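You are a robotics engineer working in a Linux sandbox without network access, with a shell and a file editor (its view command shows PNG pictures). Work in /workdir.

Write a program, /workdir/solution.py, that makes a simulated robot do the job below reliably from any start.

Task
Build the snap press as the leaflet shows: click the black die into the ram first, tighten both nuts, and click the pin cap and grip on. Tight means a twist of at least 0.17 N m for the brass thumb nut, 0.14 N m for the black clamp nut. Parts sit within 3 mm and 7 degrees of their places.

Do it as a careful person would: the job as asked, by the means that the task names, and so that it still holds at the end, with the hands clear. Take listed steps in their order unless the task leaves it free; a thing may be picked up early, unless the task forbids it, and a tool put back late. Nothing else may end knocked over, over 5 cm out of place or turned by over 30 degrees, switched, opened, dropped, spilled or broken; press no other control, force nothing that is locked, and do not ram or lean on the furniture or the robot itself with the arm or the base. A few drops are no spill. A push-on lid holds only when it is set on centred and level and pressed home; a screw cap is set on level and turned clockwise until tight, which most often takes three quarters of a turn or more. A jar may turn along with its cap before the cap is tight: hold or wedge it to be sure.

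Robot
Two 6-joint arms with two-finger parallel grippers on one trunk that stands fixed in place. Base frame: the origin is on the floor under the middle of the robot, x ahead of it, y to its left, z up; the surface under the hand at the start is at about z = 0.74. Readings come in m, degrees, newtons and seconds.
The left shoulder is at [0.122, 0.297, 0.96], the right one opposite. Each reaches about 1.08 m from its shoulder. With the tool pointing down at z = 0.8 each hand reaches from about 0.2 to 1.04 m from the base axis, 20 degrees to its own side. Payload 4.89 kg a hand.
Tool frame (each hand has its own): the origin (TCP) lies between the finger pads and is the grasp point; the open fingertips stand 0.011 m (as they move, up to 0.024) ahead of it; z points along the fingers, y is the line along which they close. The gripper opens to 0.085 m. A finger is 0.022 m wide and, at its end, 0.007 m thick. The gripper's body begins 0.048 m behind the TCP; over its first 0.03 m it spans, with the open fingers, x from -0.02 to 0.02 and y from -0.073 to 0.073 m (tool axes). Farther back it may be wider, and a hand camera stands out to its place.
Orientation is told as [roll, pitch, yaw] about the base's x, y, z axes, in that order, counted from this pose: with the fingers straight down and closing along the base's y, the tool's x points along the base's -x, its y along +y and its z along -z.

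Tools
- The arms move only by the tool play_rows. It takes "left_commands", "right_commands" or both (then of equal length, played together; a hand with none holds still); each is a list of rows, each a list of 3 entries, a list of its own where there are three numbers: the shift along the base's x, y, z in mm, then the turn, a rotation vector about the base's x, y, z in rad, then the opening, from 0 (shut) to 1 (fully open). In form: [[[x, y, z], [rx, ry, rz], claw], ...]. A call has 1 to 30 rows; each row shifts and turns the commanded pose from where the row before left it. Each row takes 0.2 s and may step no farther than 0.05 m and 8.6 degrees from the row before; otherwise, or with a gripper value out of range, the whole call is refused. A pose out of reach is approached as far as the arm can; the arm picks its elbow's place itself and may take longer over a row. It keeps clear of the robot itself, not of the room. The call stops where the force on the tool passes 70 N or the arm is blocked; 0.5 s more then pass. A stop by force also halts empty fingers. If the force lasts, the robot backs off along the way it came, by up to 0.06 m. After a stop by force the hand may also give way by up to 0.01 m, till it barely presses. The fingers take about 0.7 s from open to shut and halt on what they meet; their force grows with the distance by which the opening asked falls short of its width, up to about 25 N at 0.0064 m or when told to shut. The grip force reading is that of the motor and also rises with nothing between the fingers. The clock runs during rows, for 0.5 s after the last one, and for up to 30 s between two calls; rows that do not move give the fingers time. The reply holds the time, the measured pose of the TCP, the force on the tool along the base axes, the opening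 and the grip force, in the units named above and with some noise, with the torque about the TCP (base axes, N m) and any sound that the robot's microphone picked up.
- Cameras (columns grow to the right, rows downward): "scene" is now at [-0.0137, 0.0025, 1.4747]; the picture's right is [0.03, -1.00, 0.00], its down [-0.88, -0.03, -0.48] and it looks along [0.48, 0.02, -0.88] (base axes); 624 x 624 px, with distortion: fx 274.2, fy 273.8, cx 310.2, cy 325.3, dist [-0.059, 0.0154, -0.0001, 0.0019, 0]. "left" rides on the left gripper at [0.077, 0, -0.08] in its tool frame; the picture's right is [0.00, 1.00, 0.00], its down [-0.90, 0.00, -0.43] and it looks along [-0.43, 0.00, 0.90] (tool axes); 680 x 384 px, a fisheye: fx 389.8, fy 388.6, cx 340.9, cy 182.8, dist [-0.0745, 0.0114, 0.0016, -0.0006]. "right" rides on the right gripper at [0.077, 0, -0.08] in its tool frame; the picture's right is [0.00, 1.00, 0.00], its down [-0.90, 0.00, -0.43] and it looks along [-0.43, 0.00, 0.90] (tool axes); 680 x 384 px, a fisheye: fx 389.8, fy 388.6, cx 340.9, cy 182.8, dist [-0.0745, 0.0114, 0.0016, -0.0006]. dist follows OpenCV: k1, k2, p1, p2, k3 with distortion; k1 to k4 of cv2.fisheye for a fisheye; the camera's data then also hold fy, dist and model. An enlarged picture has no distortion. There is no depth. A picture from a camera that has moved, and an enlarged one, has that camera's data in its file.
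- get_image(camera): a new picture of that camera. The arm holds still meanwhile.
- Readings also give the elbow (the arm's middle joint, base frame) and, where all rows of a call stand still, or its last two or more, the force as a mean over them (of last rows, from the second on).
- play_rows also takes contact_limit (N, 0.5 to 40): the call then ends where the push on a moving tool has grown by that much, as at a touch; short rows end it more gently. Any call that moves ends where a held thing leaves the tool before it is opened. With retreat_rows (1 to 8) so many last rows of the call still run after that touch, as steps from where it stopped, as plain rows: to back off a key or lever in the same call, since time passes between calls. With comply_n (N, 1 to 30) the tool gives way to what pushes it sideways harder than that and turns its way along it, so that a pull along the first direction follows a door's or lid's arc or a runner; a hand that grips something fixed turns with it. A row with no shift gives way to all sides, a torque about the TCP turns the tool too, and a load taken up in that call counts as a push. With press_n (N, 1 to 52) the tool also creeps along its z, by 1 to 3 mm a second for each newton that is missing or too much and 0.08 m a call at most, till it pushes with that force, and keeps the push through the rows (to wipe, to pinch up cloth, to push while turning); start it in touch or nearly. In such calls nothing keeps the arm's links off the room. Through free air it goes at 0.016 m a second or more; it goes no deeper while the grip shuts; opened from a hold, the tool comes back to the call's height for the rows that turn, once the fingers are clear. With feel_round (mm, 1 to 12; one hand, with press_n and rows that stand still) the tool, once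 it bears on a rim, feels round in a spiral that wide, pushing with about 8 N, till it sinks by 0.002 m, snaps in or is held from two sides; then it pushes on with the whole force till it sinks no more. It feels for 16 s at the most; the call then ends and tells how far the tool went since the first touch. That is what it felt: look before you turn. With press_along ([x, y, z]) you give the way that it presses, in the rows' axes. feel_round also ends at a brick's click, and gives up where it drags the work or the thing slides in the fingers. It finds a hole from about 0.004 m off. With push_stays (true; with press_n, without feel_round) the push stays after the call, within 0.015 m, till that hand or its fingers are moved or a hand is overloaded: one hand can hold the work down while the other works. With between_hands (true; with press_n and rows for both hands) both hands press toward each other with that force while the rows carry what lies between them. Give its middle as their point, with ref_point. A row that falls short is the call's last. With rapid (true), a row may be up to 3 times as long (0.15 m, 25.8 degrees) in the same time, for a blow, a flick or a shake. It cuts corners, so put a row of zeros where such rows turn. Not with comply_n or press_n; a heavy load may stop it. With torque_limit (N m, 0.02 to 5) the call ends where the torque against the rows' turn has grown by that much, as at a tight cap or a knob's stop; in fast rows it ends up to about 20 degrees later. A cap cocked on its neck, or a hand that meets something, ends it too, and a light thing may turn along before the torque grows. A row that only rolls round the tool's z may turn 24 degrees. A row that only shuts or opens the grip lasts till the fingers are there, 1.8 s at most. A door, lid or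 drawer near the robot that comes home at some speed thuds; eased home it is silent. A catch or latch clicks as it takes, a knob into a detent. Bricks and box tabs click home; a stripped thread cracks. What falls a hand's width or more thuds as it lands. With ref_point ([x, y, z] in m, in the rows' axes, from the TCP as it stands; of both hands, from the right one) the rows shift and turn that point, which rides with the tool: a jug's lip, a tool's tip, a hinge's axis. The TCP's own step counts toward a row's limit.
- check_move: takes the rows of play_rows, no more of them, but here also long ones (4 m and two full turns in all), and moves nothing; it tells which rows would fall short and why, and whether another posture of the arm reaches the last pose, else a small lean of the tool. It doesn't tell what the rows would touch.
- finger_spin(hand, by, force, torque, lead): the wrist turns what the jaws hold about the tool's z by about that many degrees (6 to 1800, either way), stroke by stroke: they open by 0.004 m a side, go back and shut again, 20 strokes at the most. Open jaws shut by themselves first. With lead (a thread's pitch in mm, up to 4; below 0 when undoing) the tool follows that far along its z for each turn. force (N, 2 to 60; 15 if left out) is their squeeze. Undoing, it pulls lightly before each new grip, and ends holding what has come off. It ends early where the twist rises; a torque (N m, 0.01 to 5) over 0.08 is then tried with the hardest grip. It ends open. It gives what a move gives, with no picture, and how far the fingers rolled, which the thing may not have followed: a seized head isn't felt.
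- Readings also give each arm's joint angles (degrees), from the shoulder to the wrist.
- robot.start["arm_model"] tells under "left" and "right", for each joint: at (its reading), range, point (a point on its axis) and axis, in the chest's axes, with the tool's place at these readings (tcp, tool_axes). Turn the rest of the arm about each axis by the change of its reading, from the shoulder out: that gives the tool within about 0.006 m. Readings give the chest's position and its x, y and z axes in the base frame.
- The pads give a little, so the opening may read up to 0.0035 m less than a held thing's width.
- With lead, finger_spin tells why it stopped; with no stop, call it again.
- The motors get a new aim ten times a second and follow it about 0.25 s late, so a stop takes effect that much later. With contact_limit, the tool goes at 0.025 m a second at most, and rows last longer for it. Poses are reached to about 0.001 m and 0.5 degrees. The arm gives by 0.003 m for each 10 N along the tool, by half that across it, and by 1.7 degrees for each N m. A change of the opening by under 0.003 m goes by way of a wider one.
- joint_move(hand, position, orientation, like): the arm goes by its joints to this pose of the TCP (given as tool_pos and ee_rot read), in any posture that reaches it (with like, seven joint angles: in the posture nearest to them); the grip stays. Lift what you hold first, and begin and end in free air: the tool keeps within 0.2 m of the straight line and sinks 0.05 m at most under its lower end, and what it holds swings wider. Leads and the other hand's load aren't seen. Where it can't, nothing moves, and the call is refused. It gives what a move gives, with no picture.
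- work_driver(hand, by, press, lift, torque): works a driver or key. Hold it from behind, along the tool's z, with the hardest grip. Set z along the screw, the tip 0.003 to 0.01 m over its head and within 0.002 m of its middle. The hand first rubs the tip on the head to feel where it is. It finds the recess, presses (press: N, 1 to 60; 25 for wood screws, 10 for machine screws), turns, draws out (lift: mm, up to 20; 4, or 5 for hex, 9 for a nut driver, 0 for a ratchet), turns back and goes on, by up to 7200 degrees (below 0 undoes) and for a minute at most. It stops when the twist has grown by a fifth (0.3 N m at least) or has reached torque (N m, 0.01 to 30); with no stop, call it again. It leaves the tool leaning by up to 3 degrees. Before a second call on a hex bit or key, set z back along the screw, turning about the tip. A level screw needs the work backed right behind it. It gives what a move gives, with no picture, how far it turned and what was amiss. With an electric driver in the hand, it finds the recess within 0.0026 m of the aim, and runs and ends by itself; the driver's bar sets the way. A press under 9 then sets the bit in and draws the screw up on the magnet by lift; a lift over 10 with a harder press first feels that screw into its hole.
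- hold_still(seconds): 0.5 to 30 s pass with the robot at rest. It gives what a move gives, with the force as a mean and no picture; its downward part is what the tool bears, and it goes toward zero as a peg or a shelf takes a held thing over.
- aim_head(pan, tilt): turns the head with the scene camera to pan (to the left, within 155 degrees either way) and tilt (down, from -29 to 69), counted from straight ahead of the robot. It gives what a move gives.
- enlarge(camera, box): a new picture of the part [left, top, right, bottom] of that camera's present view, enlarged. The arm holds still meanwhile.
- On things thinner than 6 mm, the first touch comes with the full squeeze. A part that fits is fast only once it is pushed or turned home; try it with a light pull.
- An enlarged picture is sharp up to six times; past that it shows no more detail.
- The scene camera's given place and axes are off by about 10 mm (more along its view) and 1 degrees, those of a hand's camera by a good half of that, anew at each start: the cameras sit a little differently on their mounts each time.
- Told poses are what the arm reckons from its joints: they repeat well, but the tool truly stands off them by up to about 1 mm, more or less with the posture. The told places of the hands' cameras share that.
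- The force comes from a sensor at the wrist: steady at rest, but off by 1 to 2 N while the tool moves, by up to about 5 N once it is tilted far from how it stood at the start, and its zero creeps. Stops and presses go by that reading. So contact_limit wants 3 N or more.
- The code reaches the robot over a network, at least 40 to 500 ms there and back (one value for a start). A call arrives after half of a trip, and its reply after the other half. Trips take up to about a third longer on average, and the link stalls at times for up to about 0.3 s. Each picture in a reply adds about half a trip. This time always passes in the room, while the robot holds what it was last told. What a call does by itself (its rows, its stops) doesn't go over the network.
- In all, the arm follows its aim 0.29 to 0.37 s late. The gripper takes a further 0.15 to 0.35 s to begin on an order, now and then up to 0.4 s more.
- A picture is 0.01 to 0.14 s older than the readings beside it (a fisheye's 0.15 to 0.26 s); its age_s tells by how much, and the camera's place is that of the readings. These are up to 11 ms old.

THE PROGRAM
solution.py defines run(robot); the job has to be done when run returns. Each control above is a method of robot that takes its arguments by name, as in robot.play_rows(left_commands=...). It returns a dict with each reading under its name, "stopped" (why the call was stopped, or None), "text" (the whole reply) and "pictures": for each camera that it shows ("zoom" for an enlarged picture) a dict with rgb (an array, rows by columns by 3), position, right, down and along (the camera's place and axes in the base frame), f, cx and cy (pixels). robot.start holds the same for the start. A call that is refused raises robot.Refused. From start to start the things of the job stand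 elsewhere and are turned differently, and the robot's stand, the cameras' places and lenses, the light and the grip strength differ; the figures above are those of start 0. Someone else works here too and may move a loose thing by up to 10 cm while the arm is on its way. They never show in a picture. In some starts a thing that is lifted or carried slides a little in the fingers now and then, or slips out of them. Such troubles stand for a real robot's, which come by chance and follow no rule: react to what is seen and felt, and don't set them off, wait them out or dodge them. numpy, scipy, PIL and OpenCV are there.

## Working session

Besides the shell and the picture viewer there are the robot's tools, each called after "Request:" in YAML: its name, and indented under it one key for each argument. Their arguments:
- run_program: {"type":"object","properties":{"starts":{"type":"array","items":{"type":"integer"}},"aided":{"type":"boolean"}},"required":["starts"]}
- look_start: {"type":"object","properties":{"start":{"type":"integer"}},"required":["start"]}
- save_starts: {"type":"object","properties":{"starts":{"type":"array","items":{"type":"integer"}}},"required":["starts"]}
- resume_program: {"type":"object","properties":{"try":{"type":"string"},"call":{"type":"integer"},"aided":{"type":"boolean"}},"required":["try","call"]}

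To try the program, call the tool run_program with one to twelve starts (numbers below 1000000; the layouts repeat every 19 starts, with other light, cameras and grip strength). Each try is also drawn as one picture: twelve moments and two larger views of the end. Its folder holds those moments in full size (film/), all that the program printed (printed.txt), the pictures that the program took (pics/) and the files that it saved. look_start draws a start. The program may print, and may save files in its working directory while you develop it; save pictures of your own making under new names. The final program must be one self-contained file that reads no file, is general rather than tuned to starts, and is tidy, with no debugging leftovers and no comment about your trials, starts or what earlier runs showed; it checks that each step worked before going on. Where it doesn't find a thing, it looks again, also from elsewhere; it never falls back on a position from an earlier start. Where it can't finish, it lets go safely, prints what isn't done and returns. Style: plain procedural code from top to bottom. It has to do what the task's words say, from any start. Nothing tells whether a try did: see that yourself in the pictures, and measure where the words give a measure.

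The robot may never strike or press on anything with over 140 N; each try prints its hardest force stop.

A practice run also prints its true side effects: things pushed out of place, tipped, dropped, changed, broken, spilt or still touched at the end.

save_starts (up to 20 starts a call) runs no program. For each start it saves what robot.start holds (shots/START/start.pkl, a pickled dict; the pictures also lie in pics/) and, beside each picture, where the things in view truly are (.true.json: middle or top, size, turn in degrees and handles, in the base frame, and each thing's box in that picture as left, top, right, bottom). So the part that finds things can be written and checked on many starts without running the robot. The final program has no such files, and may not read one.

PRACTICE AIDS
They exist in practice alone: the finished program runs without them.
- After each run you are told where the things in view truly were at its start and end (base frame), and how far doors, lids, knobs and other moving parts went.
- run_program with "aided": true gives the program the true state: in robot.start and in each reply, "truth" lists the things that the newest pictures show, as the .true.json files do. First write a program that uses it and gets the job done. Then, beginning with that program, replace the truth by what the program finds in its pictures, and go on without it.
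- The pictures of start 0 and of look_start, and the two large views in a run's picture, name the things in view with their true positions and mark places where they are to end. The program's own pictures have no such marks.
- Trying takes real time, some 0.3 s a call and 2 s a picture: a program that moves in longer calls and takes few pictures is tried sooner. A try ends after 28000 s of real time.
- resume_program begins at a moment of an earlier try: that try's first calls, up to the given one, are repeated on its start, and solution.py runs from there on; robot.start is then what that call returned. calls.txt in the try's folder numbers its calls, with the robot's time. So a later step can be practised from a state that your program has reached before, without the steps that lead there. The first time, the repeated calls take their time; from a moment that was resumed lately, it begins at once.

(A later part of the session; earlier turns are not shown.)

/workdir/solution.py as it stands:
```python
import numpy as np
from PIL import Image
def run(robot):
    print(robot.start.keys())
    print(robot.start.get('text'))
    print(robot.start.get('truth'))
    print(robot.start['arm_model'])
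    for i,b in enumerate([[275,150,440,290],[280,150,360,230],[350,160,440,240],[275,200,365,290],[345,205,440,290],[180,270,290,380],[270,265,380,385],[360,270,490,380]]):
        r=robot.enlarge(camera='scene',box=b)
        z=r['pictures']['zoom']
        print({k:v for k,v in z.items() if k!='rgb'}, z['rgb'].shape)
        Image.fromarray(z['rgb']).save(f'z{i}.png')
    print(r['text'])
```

View /workdir/pics/a.png

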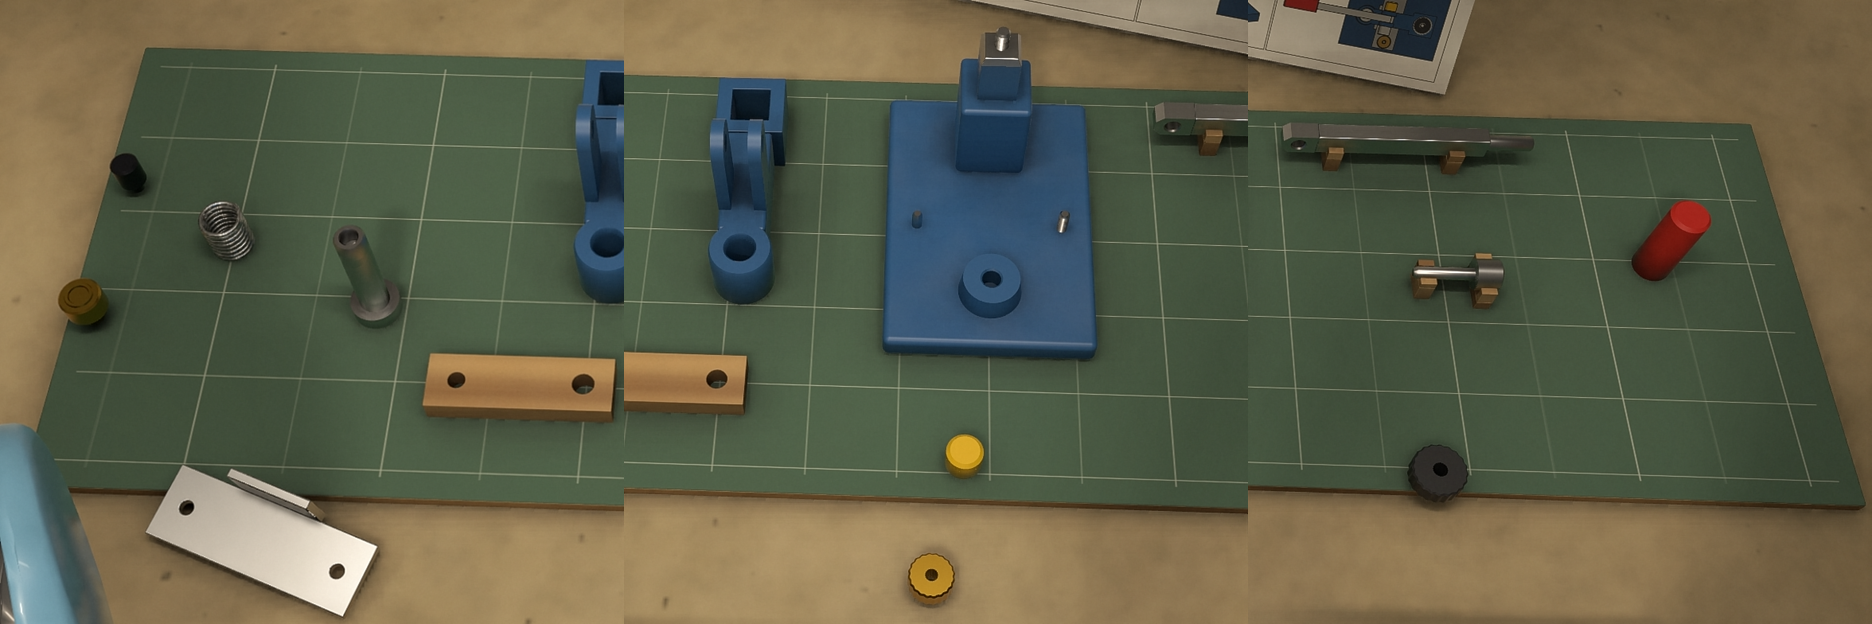

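View /workdir/pics/b.png

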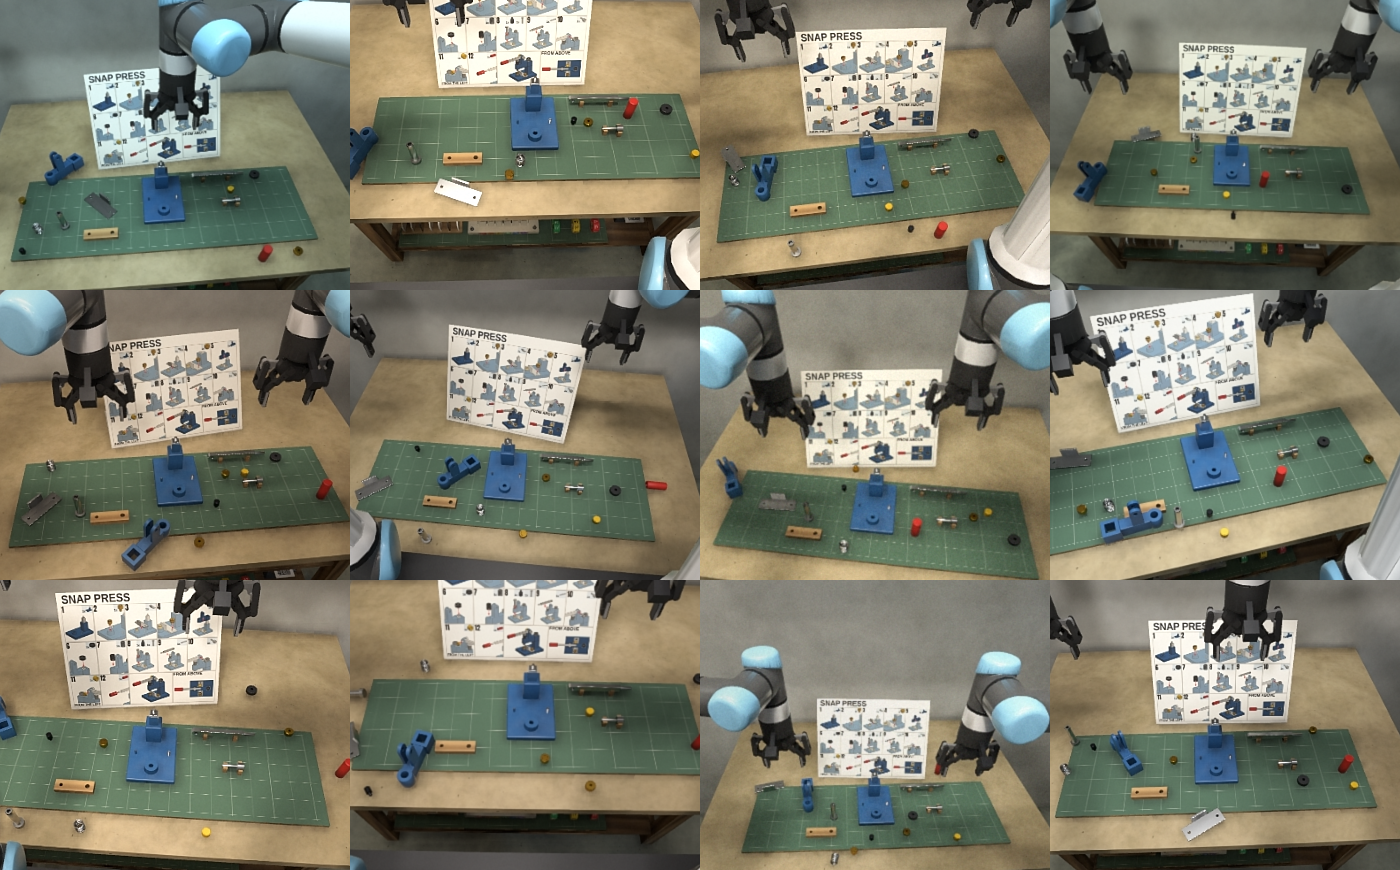

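```bash
cd /workdir; cat > tab.py <<'EOF'
import json, pickle, numpy as np
from collections import defaultdict
D=defaultdict(dict)
for s in range(19):
    for c in ('scene','left','right'):
        for t in json.load(open(f'shots/{s}/pics/000_{c}.true.json'))['things']:
            D[t['name']][s]=t
for n in ['press frame','snap press kit board']:
    print(n,' | '.join(f"{s}:{t['centre']} {t['yaw']:.0f}" for s,t in D[n].items()))
for n in D:
    if n in ('press frame',): continue
    out=[]
    for s in range(19):
        if s not in D[n]: out.append(f'{s}:--'); continue
        t=D[n][s]; f=D['press frame'][s]
        a=np.radians(f['yaw']+90); R=np.array([[np.cos(a),np.sin(a)],[-np.sin(a),np.cos(a)]])
        d=R@(np.array(t['centre'][:2])-f['centre'][:2])*1000
        z=(t['foot_top_z'][0]-f['foot_top_z'][0])*1000
        out.append(f"{s}:({d[0]:.0f},{d[1]:.0f},{z:.0f}) y{(t['yaw']-f['yaw']+180)%360-180:.0f}"+(f" T{t['tilt']}" if t['tilt'] else ''))
    print(n, t['size'],' '.join(out))
for s in range(19):
    st=pickle.load(open(f'shots/{s}/start.pkl','rb'))
    print(s,st['left_tool_pos'],st['left_ee_rot'],st['right_tool_pos'],st['right_ee_rot'],st['chest position'],st['head pan, tilt'],np.round(st['pictures']['scene']['position'],2),st['pictures']['scene']['f'],st['pictures']['scene']['rgb'].shape[:2],st['pictures']['left']['f'])
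EOF
python3 tab.py
```

```text
press frame 0:[0.437, -0.05, 0.809] -90 | 1:[0.537, -0.05, 0.809] -90 | 2:[0.587, -0.1, 0.809] -90 | 3:[0.487, -0.1, 0.809] -90 | 4:[0.587, -0.05, 0.809] -90 | 5:[0.637, -0.1, 0.809] -90 | 6:[0.437, 0.05, 0.809] -90 | 7:[0.537, 0.05, 0.809] -90 | 8:[0.537, -0.15, 0.809] -90 | 9:[0.487, 0.05, 0.809] -90 | 10:[0.537, -0.05, 0.809] -90 | 11:[0.637, -0.1, 0.809] -90 | 12:[0.537, -0.05, 0.809] -90 | 13:[0.487, -0.05, 0.809] -90 | 14:[0.487, -0.15, 0.809] -90 | 15:[0.587, -0.1, 0.809] -90 | 16:[0.587, -0.1, 0.809] -90 | 17:[0.487, -0.05, 0.809] -90 | 18:[0.587, -0.1, 0.809] -90
snap press kit board 0:[0.407, -0.05, 0.755] -90 | 1:[0.507, -0.05, 0.755] -90 | 2:[0.557, -0.1, 0.755] -90 | 3:[0.457, -0.1, 0.755] -90 | 4:[0.557, -0.05, 0.755] -90 | 5:[0.607, -0.1, 0.755] -90 | 7:[0.507, 0.05, 0.755] -90 | 8:[0.507, -0.15, 0.755] -90 | 9:[0.457, 0.05, 0.755] -90 | 10:[0.507, -0.05, 0.755] -90 | 11:[0.607, -0.1, 0.755] -90 | 12:[0.507, -0.05, 0.755] -90 | 13:[0.457, -0.05, 0.755] -90 | 14:[0.457, -0.15, 0.755] -90 | 15:[0.557, -0.1, 0.755] -90 | 16:[0.557, -0.1, 0.755] -90 | 17:[0.457, -0.05, 0.755] -90 | 18:[0.557, -0.1, 0.755] -90
brass die [0.022, 0.022, 0.024] 0:(-73,415,0) y19 1:(21,428,0) y-66 2:(-163,68,0) y83 3:(-69,-93,0) y25 4:(-49,254,0) y-89 5:(3,-136,0) y-130 6:(-184,-64,-9) y170 7:(152,75,-9) y4 T180 8:(-81,325,0) y163 9:(18,129,0) y34 10:(-144,-31,0) y-122 11:(-181,79,-9) y79 12:(-9,119,0) y47 13:(-155,230,0) y-22 14:(-152,150,0) y108 15:(-185,88,-9) y-58 16:(-200,-87,-9) y-96 17:(50,316,0) y121 18:(-77,176,-10) y29 T62
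edge guide [0.11, 0.043, 0.028] 0:(-194,302,-9) y160 T8 1:(-4,188,0) y135 2:(-198,191,-9) y160 T8 3:(103,411,0) y-61 4:(138,316,-10) y-157 T8 5:(-60,363,0) y-133 6:(-78,398,0) y-144 7:(-18,286,0) y-177 8:(84,353,0) y172 9:(-193,379,-9) y-72 T7 10:(-89,450,-9) y112 T9 11:(106,390,0) y14 12:(-201,42,-9) y-151 T6 13:(-52,106,0) y83 14:(-144,354,0) y-27 15:(-48,424,0) y29 16:(9,295,0) y-16 17:(-182,150,-9) y164 T11 18:(-159,137,0) y-167
press head [0.04, 0.138, 0.094] 0:(13,142,0) y1 1:(143,315,-9) y-43 T6 2:(-87,451,-9) y154 T8 3:(5,298,0) y-9 4:(-91,455,-9) y163 T9 5:(-200,91,-9) y133 T6 6:(-11,145,0) y-45 7:(55,460,-10) y-150 T8 8:(-148,213,0) y95 9:(90,425,0) y-150 10:(-150,273,0) y-15 11:(47,238,0) y6 12:(18,262,0) y-146 13:(133,321,-9) y63 T8 14:(60,307,0) y136 15:(-14,210,0) y-167 16:(-15,441,-11) y-34 T11 17:(68,382,0) y-5 18:(35,302,0) y4
return spring [0.024, 0.023, 0.028] 0:(-25,350,0) y56 1:(-81,364,0) y7 2:(-121,40,0) y102 3:(12,393,0) y-159 4:(132,137,-9) y1 T90 5:(81,350,0) y-54 6:(-126,61,0) y-72 7:(-141,67,0) y-57 8:(-82,263,0) y-179 9:(-211,152,-9) y-86 10:(153,290,-9) y-42 11:(-204,138,-13) y-10 T90 12:(-28,426,0) y-115 13:(-65,208,0) y148 14:(-219,232,-9) y-129 15:(40,471,-9) y6 16:(152,347,-9) y75 17:(47,123,0) y113 18:(22,455,-9) y-46
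ram [0.026, 0.026, 0.072] 0:(-62,265,0) y33 1:(-72,289,0) y151 2:(-108,300,0) y102 3:(-222,220,-9) y111 4:(63,118,0) y114 5:(-88,258,0) y144 6:(-219,198,-9) y-113 7:(-56,181,0) y4 8:(-163,111,0) y135 9:(-210,299,-9) y-117 10:(57,477,-18) y-92 T95 11:(-46,143,0) y104 12:(79,423,0) y-135 13:(-18,236,0) y165 14:(-18,406,0) y-124 15:(157,393,-14) y-90 T94 16:(-188,413,-9) y-6 17:(-70,239,0) y-105 18:(36,103,0) y-57
press lever [0.012, 0.016, 0.166] 0:(70,-182,14) y90 T90 1:(70,-182,14) y90 T90 2:(70,-182,14) y90 T90 3:(70,-182,14) y90 T90 4:(70,-182,14) y90 T90 5:(70,-182,14) y90 T90 6:(70,-182,14) y90 T90 7:(70,-182,14) y90 T90 8:(70,-182,14) y90 T90 9:(70,-182,14) y90 T90 10:(70,-182,14) y90 T90 11:(70,-182,14) y90 T90 12:(70,-182,14) y90 T90 13:(70,-182,14) y90 T90 14:(70,-182,14) y90 T90 15:(70,-182,14) y90 T90 16:(70,-182,14) y90 T90 17:(70,-182,14) y90 T90 18:(70,-182,14) y90 T90
pivot pin [0.02, 0.02, 0.054] 0:(-30,-203,8) y-12 T90 1:(-30,-203,8) y-11 T90 2:(-30,-203,8) y-13 T90 3:(-30,-203,8) y-11 T90 4:(-30,-203,8) y-13 T90 5:(-30,-203,8) y-13 T90 6:(-30,-203,8) y-13 T90 7:(-30,-203,8) y-13 T90 8:(-30,-203,8) y-13 T90 9:(-30,-203,8) y-13 T90 10:(-30,-203,8) y-13 T90 11:(-30,-203,8) y-11 T90 12:(-30,-203,8) y-13 T90 13:(-30,-203,8) y-13 T90 14:(-30,-203,8) y-11 T90 15:(-30,-203,8) y-13 T90 16:(-30,-203,8) y-13 T90 17:(-30,-203,8) y-11 T90 18:(-30,-203,8) y-13 T90
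brass thumb nut [0.024, 0.024, 0.017] 0:(-215,31,-9) y-11 1:(-204,-355,-9) y-34 2:(-3,-145,0) y35 3:(-14,-399,0) y-53 4:(14,129,0) y80 5:(-199,-31,-9) y72 6:(0,-121,0) y-132 7:(-6,-280,0) y36 8:(-98,-407,0) y-150 9:(95,-362,0) y-86 10:(-206,-135,-9) y52 11:(-121,-93,0) y156 12:(97,-309,0) y-78 13:(-60,-415,0) y146 14:(-219,-50,-9) y79 15:(98,-362,0) y-89 16:(-135,-246,0) y52 17:(-151,30,0) y152 18:(-213,-234,-9) y135
black clamp nut [0.032, 0.032, 0.017] 0:(-163,-177,0) y137 1:(71,-305,0) y69 2:(40,-367,0) y-170 3:(93,-349,0) y135 4:(-88,-371,0) y1 5:(60,-298,0) y-6 6:(-25,-328,0) y148 7:(-69,-381,0) y140 8:(-15,-315,0) y-171 9:(253,-275,-9) y-57 10:(128,-473,-9) y-132 11:(-55,-126,0) y74 12:(-87,-239,0) y-62 13:(-196,9,-9) y23 14:(76,-417,0) y94 15:(-213,-5,-9) y-61 16:(-44,-302,0) y176 17:(-113,-286,0) y-87 18:(13,-440,-15) y-11 T38
black die [0.015, 0.015, 0.025] 0:(10,411,0) y-79 1:(-151,394,0) y76 2:(0,-106,0) y-80 3:(-201,-82,-9) y-60 4:(-189,-4,-11) y0 T90 5:(-95,-92,0) y-41 6:(69,296,0) y4 7:(56,97,0) y35 8:(-159,38,0) y-32 9:(32,277,0) y-117 10:(-226,375,-12) y-145 T90 11:(-140,22,0) y143 12:(50,359,0) y-134 13:(-3,440,-9) y87 14:(-155,241,0) y-10 15:(-109,107,0) y-24 16:(115,138,-9) y-100 17:(79,210,0) y-55 18:(116,183,-9) y131
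lever grip [0.024, 0.024, 0.06] 0:(-9,-336,0) y-149 1:(-212,-254,-9) y90 2:(27,-259,0) y-130 3:(-221,-154,-9) y-161 4:(-75,-101,0) y150 5:(-87,-380,0) y121 6:(10,-460,-13) y-91 T90 7:(-71,-118,0) y-49 8:(-108,-151,0) y-30 9:(-19,-485,-9) y-178 10:(-92,-410,0) y-68 11:(171,-270,-9) y-93 12:(-49,-364,0) y-113 13:(103,-402,0) y2 14:(-85,-416,0) y-98 15:(-156,-338,0) y19 16:(102,-373,0) y71 17:(-47,-393,0) y29 18:(-154,-157,0) y168
pin cap [0.02, 0.02, 0.017] 0:(-149,14,0) y144 1:(17,-215,0) y-132 2:(-107,-407,0) y0 3:(-131,-36,0) y-4 4:(-124,17,0) y-160 5:(9,-193,0) y-68 6:(-124,-266,0) y-131 7:(16,-323,0) y-91 8:(-208,15,-9) y-157 9:(-204,-138,-9) y-22 10:(-1,-151,0) y-74 11:(-147,-253,0) y-128 12:(-108,-378,0) y69 13:(-81,-112,0) y-96 14:(-121,-10,0) y129 15:(-69,-250,0) y-96 16:(-221,-161,-9) y121 17:(-91,-343,0) y-44 18:(-206,-175,-9) y59
snap press leaflet [0.42, 0.193, 0.265] 0:(270,-38,-9) y-12 1:(258,0,-9) y4 2:(244,54,-9) y1 3:(246,-40,-9) y-6 4:(254,-21,-9) y-1 5:(278,-18,-9) y7 6:(280,13,-9) y-10 7:(265,38,-9) y7 8:(261,13,-9) y2 9:(268,48,-9) y7 10:(283,31,-9) y-1 11:(243,-6,-9) y-3 12:(245,-30,-9) y-1 13:(269,-20,-9) y7 14:(273,-16,-9) y1 15:(258,23,-9) y-3 16:(263,87,-9) y-5 17:(266,-13,-9) y0 18:(261,-3,-9) y-5
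snap press kit board [0.86, 0.28, 0.03] 0:(-30,0,-9) y0 1:(-30,0,-9) y0 2:(-30,0,-9) y0 3:(-30,0,-9) y0 4:(-30,0,-9) y0 5:(-30,0,-9) y0 6:-- 7:(-30,0,-9) y0 8:(-30,0,-9) y0 9:(-30,0,-9) y0 10:(-30,0,-9) y0 11:(-30,0,-9) y0 12:(-30,0,-9) y0 13:(-30,0,-9) y0 14:(-30,0,-9) y0 15:(-30,0,-9) y0 16:(-30,0,-9) y0 17:(-30,0,-9) y0 18:(-30,0,-9) y0
0 [0.5555, 0.5202, 1.0359] [0.0, -0.1, 0.0] [0.5584, -0.0477, 1.0924] [0.1, -0.1, 0.0] [0.0002, 0.0, 0.9598] [1.9, 61.4] [-0.01  0.    1.47] 274.2 (624, 624) 389.8
1 [0.573, 0.401, 1.0256] [0.0, 0.0, 0.0] [0.555, -0.0806, 1.0245] [0.1, -0.1, 0.1] [-0.0002, 0.0, 0.9601] [-4.1, 52.8] [-0.   -0.01  1.49] 293.9 (624, 624) 389.8
2 [0.5512, 0.1019, 1.091] [0.0, 0.0, 0.0] [0.6182, -0.4811, 1.034] [0.1, 0.0, 0.1] [0.0001, 0.0, 0.9599] [-1.0, 62.2] [-0.01 -0.    1.47] 344.8 (624, 624) 389.8
3 [0.5874, 0.1177, 1.0893] [0.0, 0.1, 0.0] [0.6687, -0.4279, 1.0706] [0.0, 0.0, 0.0] [0.0, 0.0001, 0.96] [-7.1, 59.5] [-0.01 -0.01  1.48] 296.1 (624, 624) 389.8
4 [0.5761, 0.2839, 1.0506] [0.0, 0.0, 0.1] [0.609, -0.287, 1.0473] [0.0, 0.0, 0.0] [-0.0, 0.0, 0.96] [1.7, 56.4] [-0.01  0.    1.48] 266.1 (624, 624) 389.8
5 [0.5556, 0.0742, 1.055] [0.0, 0.0, 0.0] [0.58, -0.3082, 1.0523] [0.1, 0.0, -0.1] [0.0, -0.0, 0.9599] [-5.6, 49.0] [ 0.   -0.01  1.49] 353.2 (624, 624) 389.8
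6 [0.6106, 0.4718, 1.0335] [0.0, 0.1, 0.1] [0.6764, -0.1968, 1.0089] [0.0, -0.1, 0.0] [0.0, -0.0001, 0.96] [5.4, 60.9] [-0.01  0.01  1.48] 271.4 (624, 624) 389.8
7 [0.5018, 0.2494, 1.0501] [0.0, 0.0, 0.0] [0.5467, -0.1198, 1.0713] [0.0, 0.0, 0.1] [0.0001, 0.0, 0.96] [7.1, 49.4] [0.   0.01 1.49] 314.6 (624, 624) 389.8
8 [0.5512, 0.0959, 1.0405] [0.0, 0.2, 0.2] [0.654, -0.3633, 1.0008] [-0.1, 0.0, 0.0] [-0.0001, -0.0001, 0.96] [-14.0, 55.6] [-0.01 -0.02  1.48] 349.0 (624, 624) 389.8
9 [0.6441, 0.4048, 1.107] [0.0, 0.0, 0.0] [0.5573, -0.0597, 1.0849] [0.0, 0.0, 0.0] [0.0, -0.0, 0.96] [3.6, 59.7] [-0.01  0.    1.48] 344.1 (624, 624) 389.8
10 [0.6178, 0.2685, 1.1031] [0.0, 0.0, 0.0] [0.5541, -0.2164, 1.0442] [0.0, 0.0, 0.0] [-0.0001, 0.0001, 0.96] [-0.7, 63.6] [-0.02 -0.    1.47] 343.6 (624, 624) 389.8
11 [0.5759, 0.1604, 1.0172] [0.0, -0.1, 0.0] [0.5175, -0.3033, 1.0244] [0.0, 0.0, 0.0] [0.0001, 0.0001, 0.96] [-2.3, 43.3] [ 0.01 -0.    1.5 ] 278.2 (624, 624) 389.8
12 [0.6914, 0.3467, 1.0069] [0.0, 0.0, 0.0] [0.5524, -0.0945, 1.0904] [0.1, -0.1, 0.0] [-0.0001, -0.0, 0.9598] [-2.6, 56.6] [-0.01 -0.    1.48] 307.9 (624, 624) 389.8
13 [0.5573, 0.3862, 1.0011] [-0.1, -0.1, 0.2] [0.6442, -0.1347, 1.0463] [0.0, 0.0, 0.0] [-0.0002, 0.0001, 0.9598] [-3.4, 60.5] [-0.01 -0.    1.48] 356.2 (624, 624) 389.8
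14 [0.5536, 0.0881, 1.0594] [0.0, 0.0, 0.0] [0.6077, -0.3774, 1.0355] [-0.1, -0.1, 0.0] [0.0, -0.0001, 0.9598] [-13.9, 58.8] [-0.01 -0.02  1.48] 333.7 (624, 624) 389.8
15 [0.6849, 0.2982, 1.0145] [0.0, 0.0, 0.0] [0.5595, -0.23, 1.0425] [0.0, 0.0, 0.0] [-0.0, -0.0001, 0.96] [-5.7, 48.0] [ 0.   -0.01  1.49] 361.0 (624, 624) 389.8
16 [0.5468, 0.1229, 1.0716] [0.0, 0.1, 0.0] [0.6318, -0.4318, 1.0977] [0.0, -0.1, 0.0] [-0.0001, -0.0, 0.9599] [0.0, 49.8] [ 0.   -0.    1.49] 296.4 (624, 624) 389.8
17 [0.6632, 0.3744, 1.0685] [0.0, 0.0, 0.0] [0.6407, -0.2243, 1.0041] [0.1, 0.1, 0.0] [0.0, 0.0001, 0.9601] [-5.6, 60.1] [-0.01 -0.01  1.48] 330.7 (624, 624) 389.8
18 [0.5579, 0.315, 1.0065] [0.0, 0.0, 0.0] [0.6041, -0.2766, 1.0646] [0.0, 0.0, 0.1] [0.0001, -0.0001, 0.96] [-9.4, 59.0] [-0.01 -0.01  1.48] 320.4 (624, 624) 389.8
```

```bash
cd /workdir; mkdir -p dev; cat > dev/lib0.py <<'EOF'
import numpy as np, time, pickle
from PIL import Image
from scipy.spatial.transform import Rotation as Rot
R0=np.diag([-1.,1,-1])
S={}
def rpy(r,p,y): return Rot.from_euler('xyz',[r,p,y],degrees=True).as_matrix()@R0
def pose(h):
    r=S['r']; return np.array(r[h+'_tool_pos'],float), rpy(*r[h+'_ee_rot'])
def call(name,**k):
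    t=time.time()
    r=getattr(S['robot'],name)(**k)
    if 'left_tool_pos' in r: S['r']=r
    S['dt']=time.time()-t
    return r
def move(h,p,R=None,op=None,step=0.04,hold=0,**k):
    p0,Rc=pose(h)
    if R is None: R=Rc
    if op is not None: S[h+'op']=op
    op=S.get(h+'op',1.0)
    d=np.array(p)-p0; rv=Rot.from_matrix(R@Rc.T).as_rotvec()
    n=int(max(1,np.ceil(np.linalg.norm(d)/step),np.ceil(np.linalg.norm(rv)/0.14)))
    rows=[[(d/n*1000).tolist(),(rv/n).tolist(),op]]*n+[[[0,0,0],[0,0,0],op]]*hold
    for i in range(0,len(rows),30):
        r=call('play_rows',**{h+'_commands':rows[i:i+30]},**k)
        if r['stopped']: print('STOP',r['stopped']); break
    return r
def save(name,pic):
    Image.fromarray(pic['rgb']).save(name+'.png')
    pickle.dump({k:v for k,v in pic.items() if k!='rgb'},open(name+'.pkl','wb'))
def zoom(name,cam,box):
    z=call('enlarge',camera=cam,box=[int(b) for b in box])['pictures']['zoom']; save(name,z); return z
def init(robot):
    S.clear(); S['robot']=robot; S['r']=robot.start
EOF
cat dev/lib0.py - > solution.py <<'EOF'
def run(robot):
    init(robot)
    r=move('right',[0.47,-0.04,1.06],rpy(0,-35,-12))
    print(S['dt'],r['text'],list(r['pictures']), r.keys())
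    r=call('get_image',camera='right'); print(S['dt'],r['text'],r.keys()); save('full',r['pictures']['right'])
    k=0
    for y in (0,90,180):
      for x in (130,270,410):
        zoom(f'l{k}','right',[x,y,x+180,y+101]); k+=1
        print(S['dt'])
EOF
```

```text
(no output)
```

Request:
run_program:
  starts: [0]

```text
start 0: the program ran to its end; ended at 8 s after 11 calls; force stops 0; side effects: none; picture: runs/003_start0/film.png
truly, at the start (base frame, m): brass die middle [0.364, 0.365, 0.761], turned -71.0 degrees; edge guide middle [0.243, 0.252, 0.76], turned 70.0 degrees; press head middle [0.45, 0.092, 0.796], turned -89.0 degrees; return spring middle [0.412, 0.3, 0.763], turned -34.0 degrees; ram middle [0.375, 0.215, 0.785], turned -57.0 degrees; press lever middle [0.507, -0.232, 0.771], turned 0.0 degrees; pivot pin middle [0.407, -0.253, 0.767], turned -102.0 degrees; brass thumb nut middle [0.222, -0.019, 0.749], turned -101.0 degrees; black clamp nut middle [0.274, -0.227, 0.757], turned 47.0 degrees; black die middle [0.447, 0.361, 0.761], turned -169.0 degrees; lever grip middle [0.428, -0.386, 0.779], turned 121.0 degrees; pin cap middle [0.288, -0.036, 0.757], turned 54.0 degrees; snap press leaflet middle [0.707, -0.088, 0.873], turned -102.0 degrees; press frame middle [0.437, -0.05, 0.809], turned -90.0 degrees; snap press kit board middle [0.407, -0.05, 0.755], turned -90.0 degrees
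truly, at the end (base frame, m): brass die middle [0.364, 0.365, 0.761], turned -71.0 degrees; edge guide middle [0.243, 0.252, 0.76], turned 70.0 degrees; press head middle [0.45, 0.092, 0.796], turned -89.0 degrees; return spring middle [0.412, 0.3, 0.763], turned -34.0 degrees; ram middle [0.375, 0.215, 0.785], turned -57.0 degrees; press lever middle [0.507, -0.232, 0.771], turned 0.0 degrees; pivot pin middle [0.407, -0.253, 0.767], turned -102.0 degrees; brass thumb nut middle [0.222, -0.019, 0.749], turned -101.0 degrees; black clamp nut middle [0.274, -0.227, 0.757], turned 47.0 degrees; black die middle [0.447, 0.361, 0.761], turned -169.0 degrees; lever grip middle [0.428, -0.386, 0.779], turned 121.0 degrees; pin cap middle [0.288, -0.036, 0.757], turned 54.0 degrees; press frame middle [0.437, -0.05, 0.809], turned -90.0 degrees; snap press kit board middle [0.407, -0.05, 0.755], turned -90.0 degrees; snap press leaflet middle [0.707, -0.088, 0.873], turned -102.0 degrees
1.698601245880127 clock: 1.8
left_tool_pos: [0.5555, 0.5201, 1.0358]
left_ee_rot: [0.0, -0.1, 0.0]
left_ft_force: [0.5, 0.1, -0.5]
left_torque: [-0.01, 0.06, 0.0]
left_opening: 0.0853
left_grip_force: 0.1
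left_joint angles: [-26.8, 1.4, 0.0, 104.5, 105.9, 90.0, -26.8]
left_elbow: [0.072, 0.4178, 1.385]
right_tool_pos: [0.4701, -0.0404, 1.0602]
right_ee_rot: [0.2, -35.0, -12.2]
right_ft_force: [1.6, -0.1, 0.6]
right_torque: [0.02, 0.19, 0.01]
right_opening: 0.0853
right_grip_force: 0.0
right_joint angles: [40.3, 3.5, 0.0, 111.4, 138.2, 117.0, 46.8]
right_elbow: [0.075, -0.3979, 1.3841]
right joints allow a turn about the tool's z of: [120.0, -220.0]
chest position: [0.0002, 0.0, 0.9598]
chest axes: [[1.0, -0.0001, 0.0], [0.0001, 1.0, 0.0], [0.0, 0.0, 1.0]]
head pan, tilt: [1.9, 61.4] [] dict_keys(['stopped', 'text', 'clock', 'left_tool_pos', 'left_ee_rot', 'left_ft_force', 'left_torque', 'left_opening', 'left_grip_force', 'left_joint angles', 'left_elbow', 'right_tool_pos', 'right_ee_rot', 'right_ft_force', 'right_torque', 'right_opening', 'right_grip_force', 'right_joint angles', 'right_elbow', "right joints allow a turn about the tool's z of", 'chest position', 'chest axes', 'head pan, tilt', 'pictures'])
2.1402013301849365 taken dict_keys(['stopped', 'text', 'taken', 'pictures'])
1.9863965511322021
2.007096529006958
1.7918579578399658
2.0045876502990723
2.0791473388671875
1.8155262470245361
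1.8231463432312012
1.9858458042144775
1.8624463081359863
```

```bash
cd /workdir; python3 -c "
from PIL import Image
ims=[Image.open(f'runs/003_start0/l{i}.png') for i in range(9)]
print(ims[0].size)
w,h=ims[0].size
W=Image.new('RGB',(w*3,h*3))
for i,m in enumerate(ims): W.paste(m,(w*(i%3),h*(i//3)))
W.rotate(180).save('pics/a.png')
"
```

```text
(680, 680)
```

View /workdir/pics/a.png

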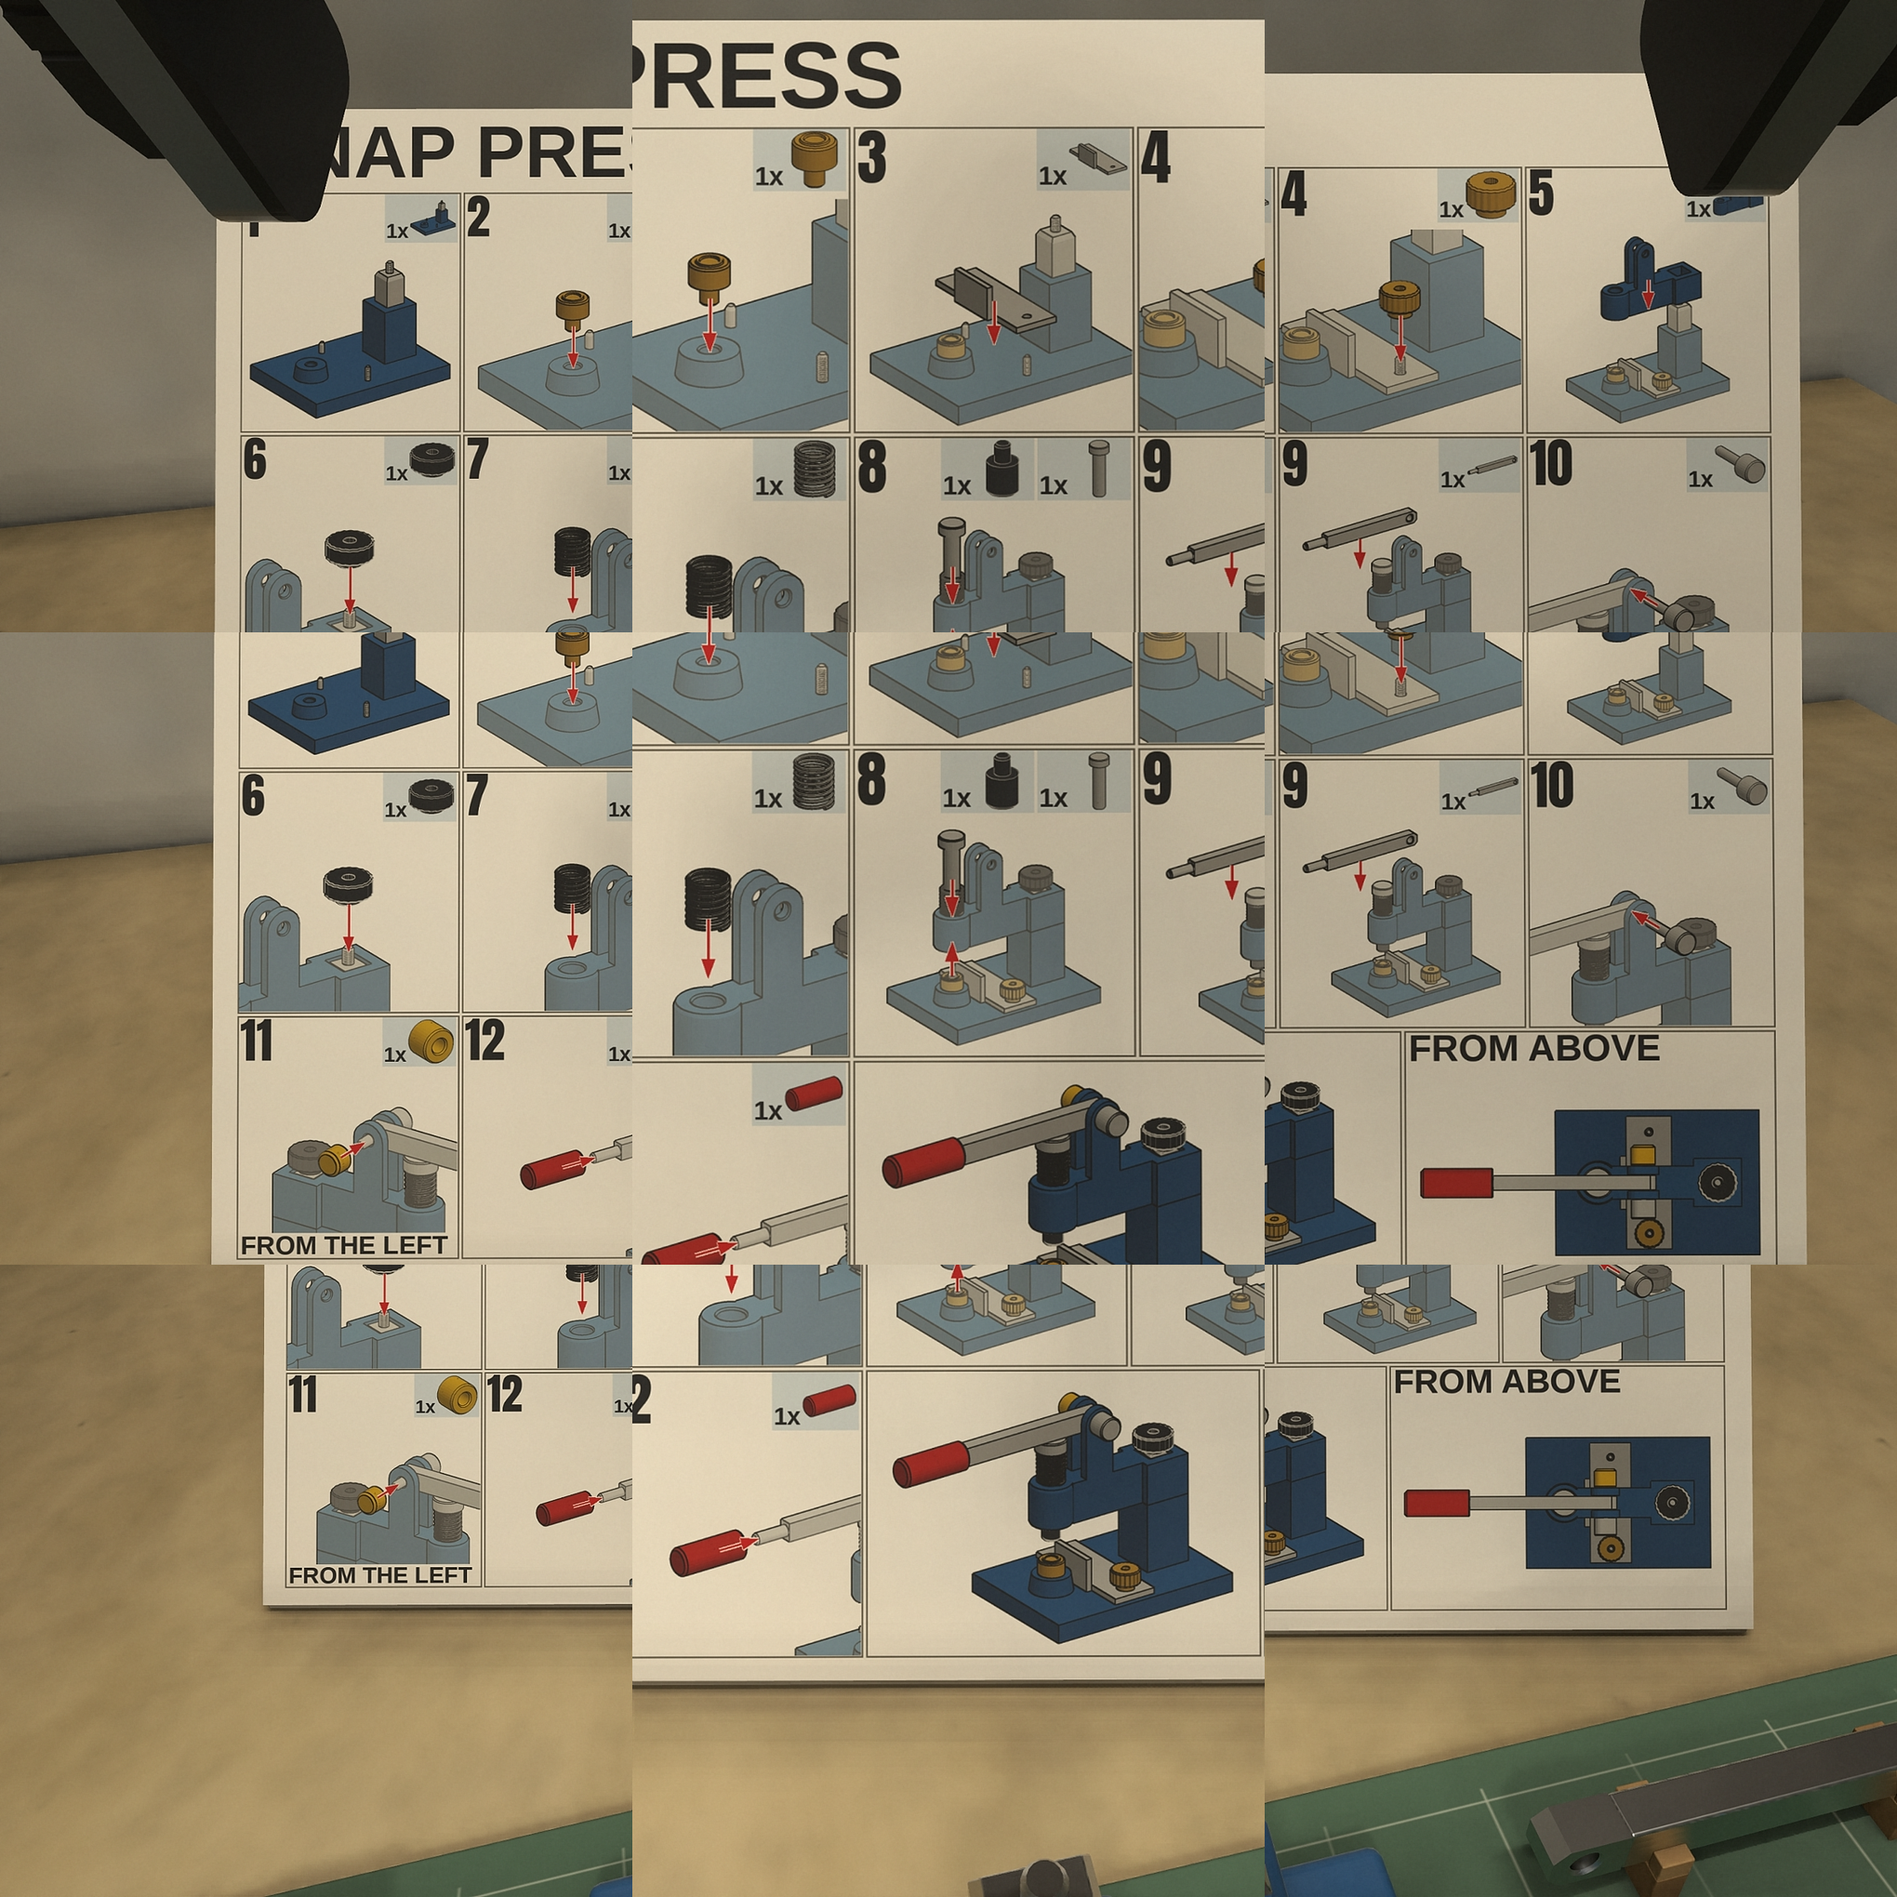

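```bash
cd /workdir; cat >> dev/lib0.py <<'EOF'
CAMP=np.array([0.077,0,-0.08]); CAMA=np.array([-0.4305,0,0.9026]); CAMD=np.array([-0.9026,0,-0.4305])
def shot(name,cam):
    p=call('get_image',camera=cam)['pictures'][cam]; p['tool']=pose(cam) if cam!='scene' else None; save(name,p); return p
def look_pose(target,dist,yaw,tilt):
    "camera axis through target, tilt from vertical (deg), heading yaw"
    R=rpy(0,-(tilt-25.5),yaw)
    c=np.array(target)-dist*(R@CAMA)
    return c-R@CAMP,R
def zoomc(name,cam,half=57,c=(341,183)):
    z=call('enlarge',camera=cam,box=[c[0]-half,c[1]-half,c[0]+half,c[1]+half])['pictures']['zoom']; z['tool']=pose(cam); save(name,z); return z
EOF
cat dev/lib0.py - > solution.py <<'EOF'
def run(robot):
    init(robot)
    move('left',[0.45,0.55,1.05],rpy(0,0,0))
    T=[0.437,-0.05,0.79]
    k=0
    for yaw,tilt,d in [(0,0,0.30),(0,25,0.28),(0,55,0.28),(45,25,0.28),(90,0,0.3),(90,30,0.28),(90,70,0.30),(45,50,0.28),(-45,25,0.28),(-90,30,0.28),(-90,0,0.28)]:
        p,R=look_pose(T,d,yaw,tilt)
        r=move('right',p,R,hold=1)
        print(k,np.round(p,3),r['right_tool_pos'],r['right_ee_rot'],r['right_joint angles'],r['right_ft_force'],S['dt'])
        shot(f'f{k}','right'); zoomc(f'z{k}','right',130); k+=1
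EOF
```

```text
(no output)
```

Request:
run_program:
  starts: [0]

```text
start 0: the program ran to its end; ended at 37 s after 34 calls; force stops 0; side effects: none; picture: runs/004_start0/film.png
truly, at the start (base frame, m): brass die middle [0.364, 0.365, 0.761], turned -71.0 degrees; edge guide middle [0.243, 0.252, 0.76], turned 70.0 degrees; press head middle [0.45, 0.092, 0.796], turned -89.0 degrees; return spring middle [0.412, 0.3, 0.763], turned -34.0 degrees; ram middle [0.375, 0.215, 0.785], turned -57.0 degrees; press lever middle [0.507, -0.232, 0.771], turned 0.0 degrees; pivot pin middle [0.407, -0.253, 0.767], turned -102.0 degrees; brass thumb nut middle [0.222, -0.019, 0.749], turned -101.0 degrees; black clamp nut middle [0.274, -0.227, 0.757], turned 47.0 degrees; black die middle [0.447, 0.361, 0.761], turned -169.0 degrees; lever grip middle [0.428, -0.386, 0.779], turned 121.0 degrees; pin cap middle [0.288, -0.036, 0.757], turned 54.0 degrees; snap press leaflet middle [0.707, -0.088, 0.873], turned -102.0 degrees; press frame middle [0.437, -0.05, 0.809], turned -90.0 degrees; snap press kit board middle [0.407, -0.05, 0.755], turned -90.0 degrees
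truly, at the end (base frame, m): brass die middle [0.364, 0.365, 0.761], turned -71.0 degrees; edge guide middle [0.243, 0.252, 0.76], turned 70.0 degrees; press head middle [0.45, 0.092, 0.796], turned -89.0 degrees; return spring middle [0.412, 0.3, 0.763], turned -34.0 degrees; ram middle [0.375, 0.215, 0.785], turned -57.0 degrees; press lever middle [0.507, -0.232, 0.771], turned 0.0 degrees; pivot pin middle [0.407, -0.253, 0.767], turned -102.0 degrees; brass thumb nut middle [0.222, -0.019, 0.749], turned -101.0 degrees; black clamp nut middle [0.274, -0.227, 0.757], turned 47.0 degrees; black die middle [0.447, 0.361, 0.761], turned -169.0 degrees; lever grip middle [0.428, -0.386, 0.779], turned 121.0 degrees; pin cap middle [0.288, -0.036, 0.757], turned 54.0 degrees; press frame middle [0.437, -0.05, 0.809], turned -90.0 degrees; snap press kit board middle [0.407, -0.05, 0.755], turned -90.0 degrees; snap press leaflet middle [0.707, -0.088, 0.873], turned -102.0 degrees
0 [ 0.472 -0.05   0.985] [0.4722, -0.0503, 0.9849] [-0.1, 25.3, 0.0] [23.5, 21.1, 0.0, 85.7, 83.3, 80.3, 21.4] [-0.8, 0.8, 0.5] 1.8852624893188477
1 [ 0.395 -0.05   0.963] [0.3952, -0.0499, 0.9637] [0.2, 0.6, 0.0] [32.1, 4.4, 0.0, 112.5, 116.4, 89.6, 32.0] [0.7, -0.1, -0.1] 2.047790288925171
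2 [ 0.314 -0.05   0.919] [0.3135, -0.0498, 0.9188] [0.0, -29.5, 0.0] [50.2, 1.6, 0.0, 136.0, 157.5, 112.2, 46.3] [1.3, 0.4, 0.2] 1.5284736156463623
3 [ 0.407 -0.08   0.963] [0.4074, -0.08, 0.9625] [0.2, 0.5, 44.8] [28.4, 2.8, 0.0, 114.3, 116.6, 90.0, -16.4] [-0.3, -0.2, 0.2] 1.9484164714813232
4 [ 0.437 -0.015  0.985] [0.4366, -0.0149, 0.9849] [-0.2, 25.5, 90.2] [41.4, 20.9, 0.0, 87.6, 91.1, 109.1, -45.9] [1.0, -0.8, 0.5] 2.7380058765411377
5 [ 0.437 -0.107  0.959] [0.4372, -0.107, 0.9585] [0.1, -4.5, 90.1] [21.6, 2.1, 0.0, 116.5, 120.2, 85.7, -68.5] [-0.1, -0.2, 0.0] 2.164545774459839
6 [ 0.437 -0.221  0.89 ] [0.4375, -0.221, 0.89] [0.0, -44.7, 89.6] [-16.4, 0.0, 0.0, 139.2, 123.9, 47.5, -111.9] [-1.5, 1.5, 1.0] 1.7805395126342773
7 [ 0.358 -0.129  0.929] [0.3584, -0.1289, 0.9293] [0.2, -24.5, 45.1] [18.8, -13.3, 0.0, 145.2, 154.1, 79.2, -24.2] [0.1, 0.5, 0.3] 2.657644510269165
8 [ 0.407 -0.02   0.963] [0.4076, -0.0192, 0.9627] [-0.2, 0.5, -45.2] [34.2, 8.6, 0.0, 108.0, 116.3, 89.5, 79.4] [-0.5, -0.2, -0.1] 3.7871639728546143
9 [0.437 0.007 0.959] [0.4363, 0.0076, 0.9585] [0.2, -4.6, -89.8] [36.7, 15.4, 0.0, 99.6, 112.4, 93.8, 126.6] [0.2, 0.2, 0.4] 3.0334396362304688
10 [ 0.437 -0.085  0.965] [0.4379, -0.086, 0.9645] [0.0, 25.8, -90.1] [13.5, -1.0, 0.0, 124.0, 129.5, 65.0, 105.1] [-0.8, 0.5, 0.3] 2.569807529449463
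```

```bash
cd /workdir; cat > mont.py <<'EOF'
import sys
from PIL import Image
# mont.py out cols width [r] files...
out=sys.argv[1]; cols=int(sys.argv[2]); w=int(sys.argv[3]); fs=sys.argv[4:]
rot=False
if fs[0]=='r': rot=True; fs=fs[1:]
ims=[Image.open(f).convert('RGB') for f in fs]
ims=[m.resize((w,int(m.size[1]*w/m.size[0])),Image.LANCZOS) for m in ims]
if rot: ims=[m.rotate(180) for m in ims]
h=max(m.size[1] for m in ims); rows=(len(ims)+cols-1)//cols
W=Image.new('RGB',(w*cols,h*rows))
for i,m in enumerate(ims): W.paste(m,(w*(i%cols),h*(i//cols)))
W.save(out)
EOF
d=runs/004_start0; python3 mont.py pics/a.png 3 600 r $d/z{0,2,6,7,9}.png $d/f1.png;  python3 mont.py pics/b.png 3 500 $d/film/0[3-8]*
```

```text
(no output)
```

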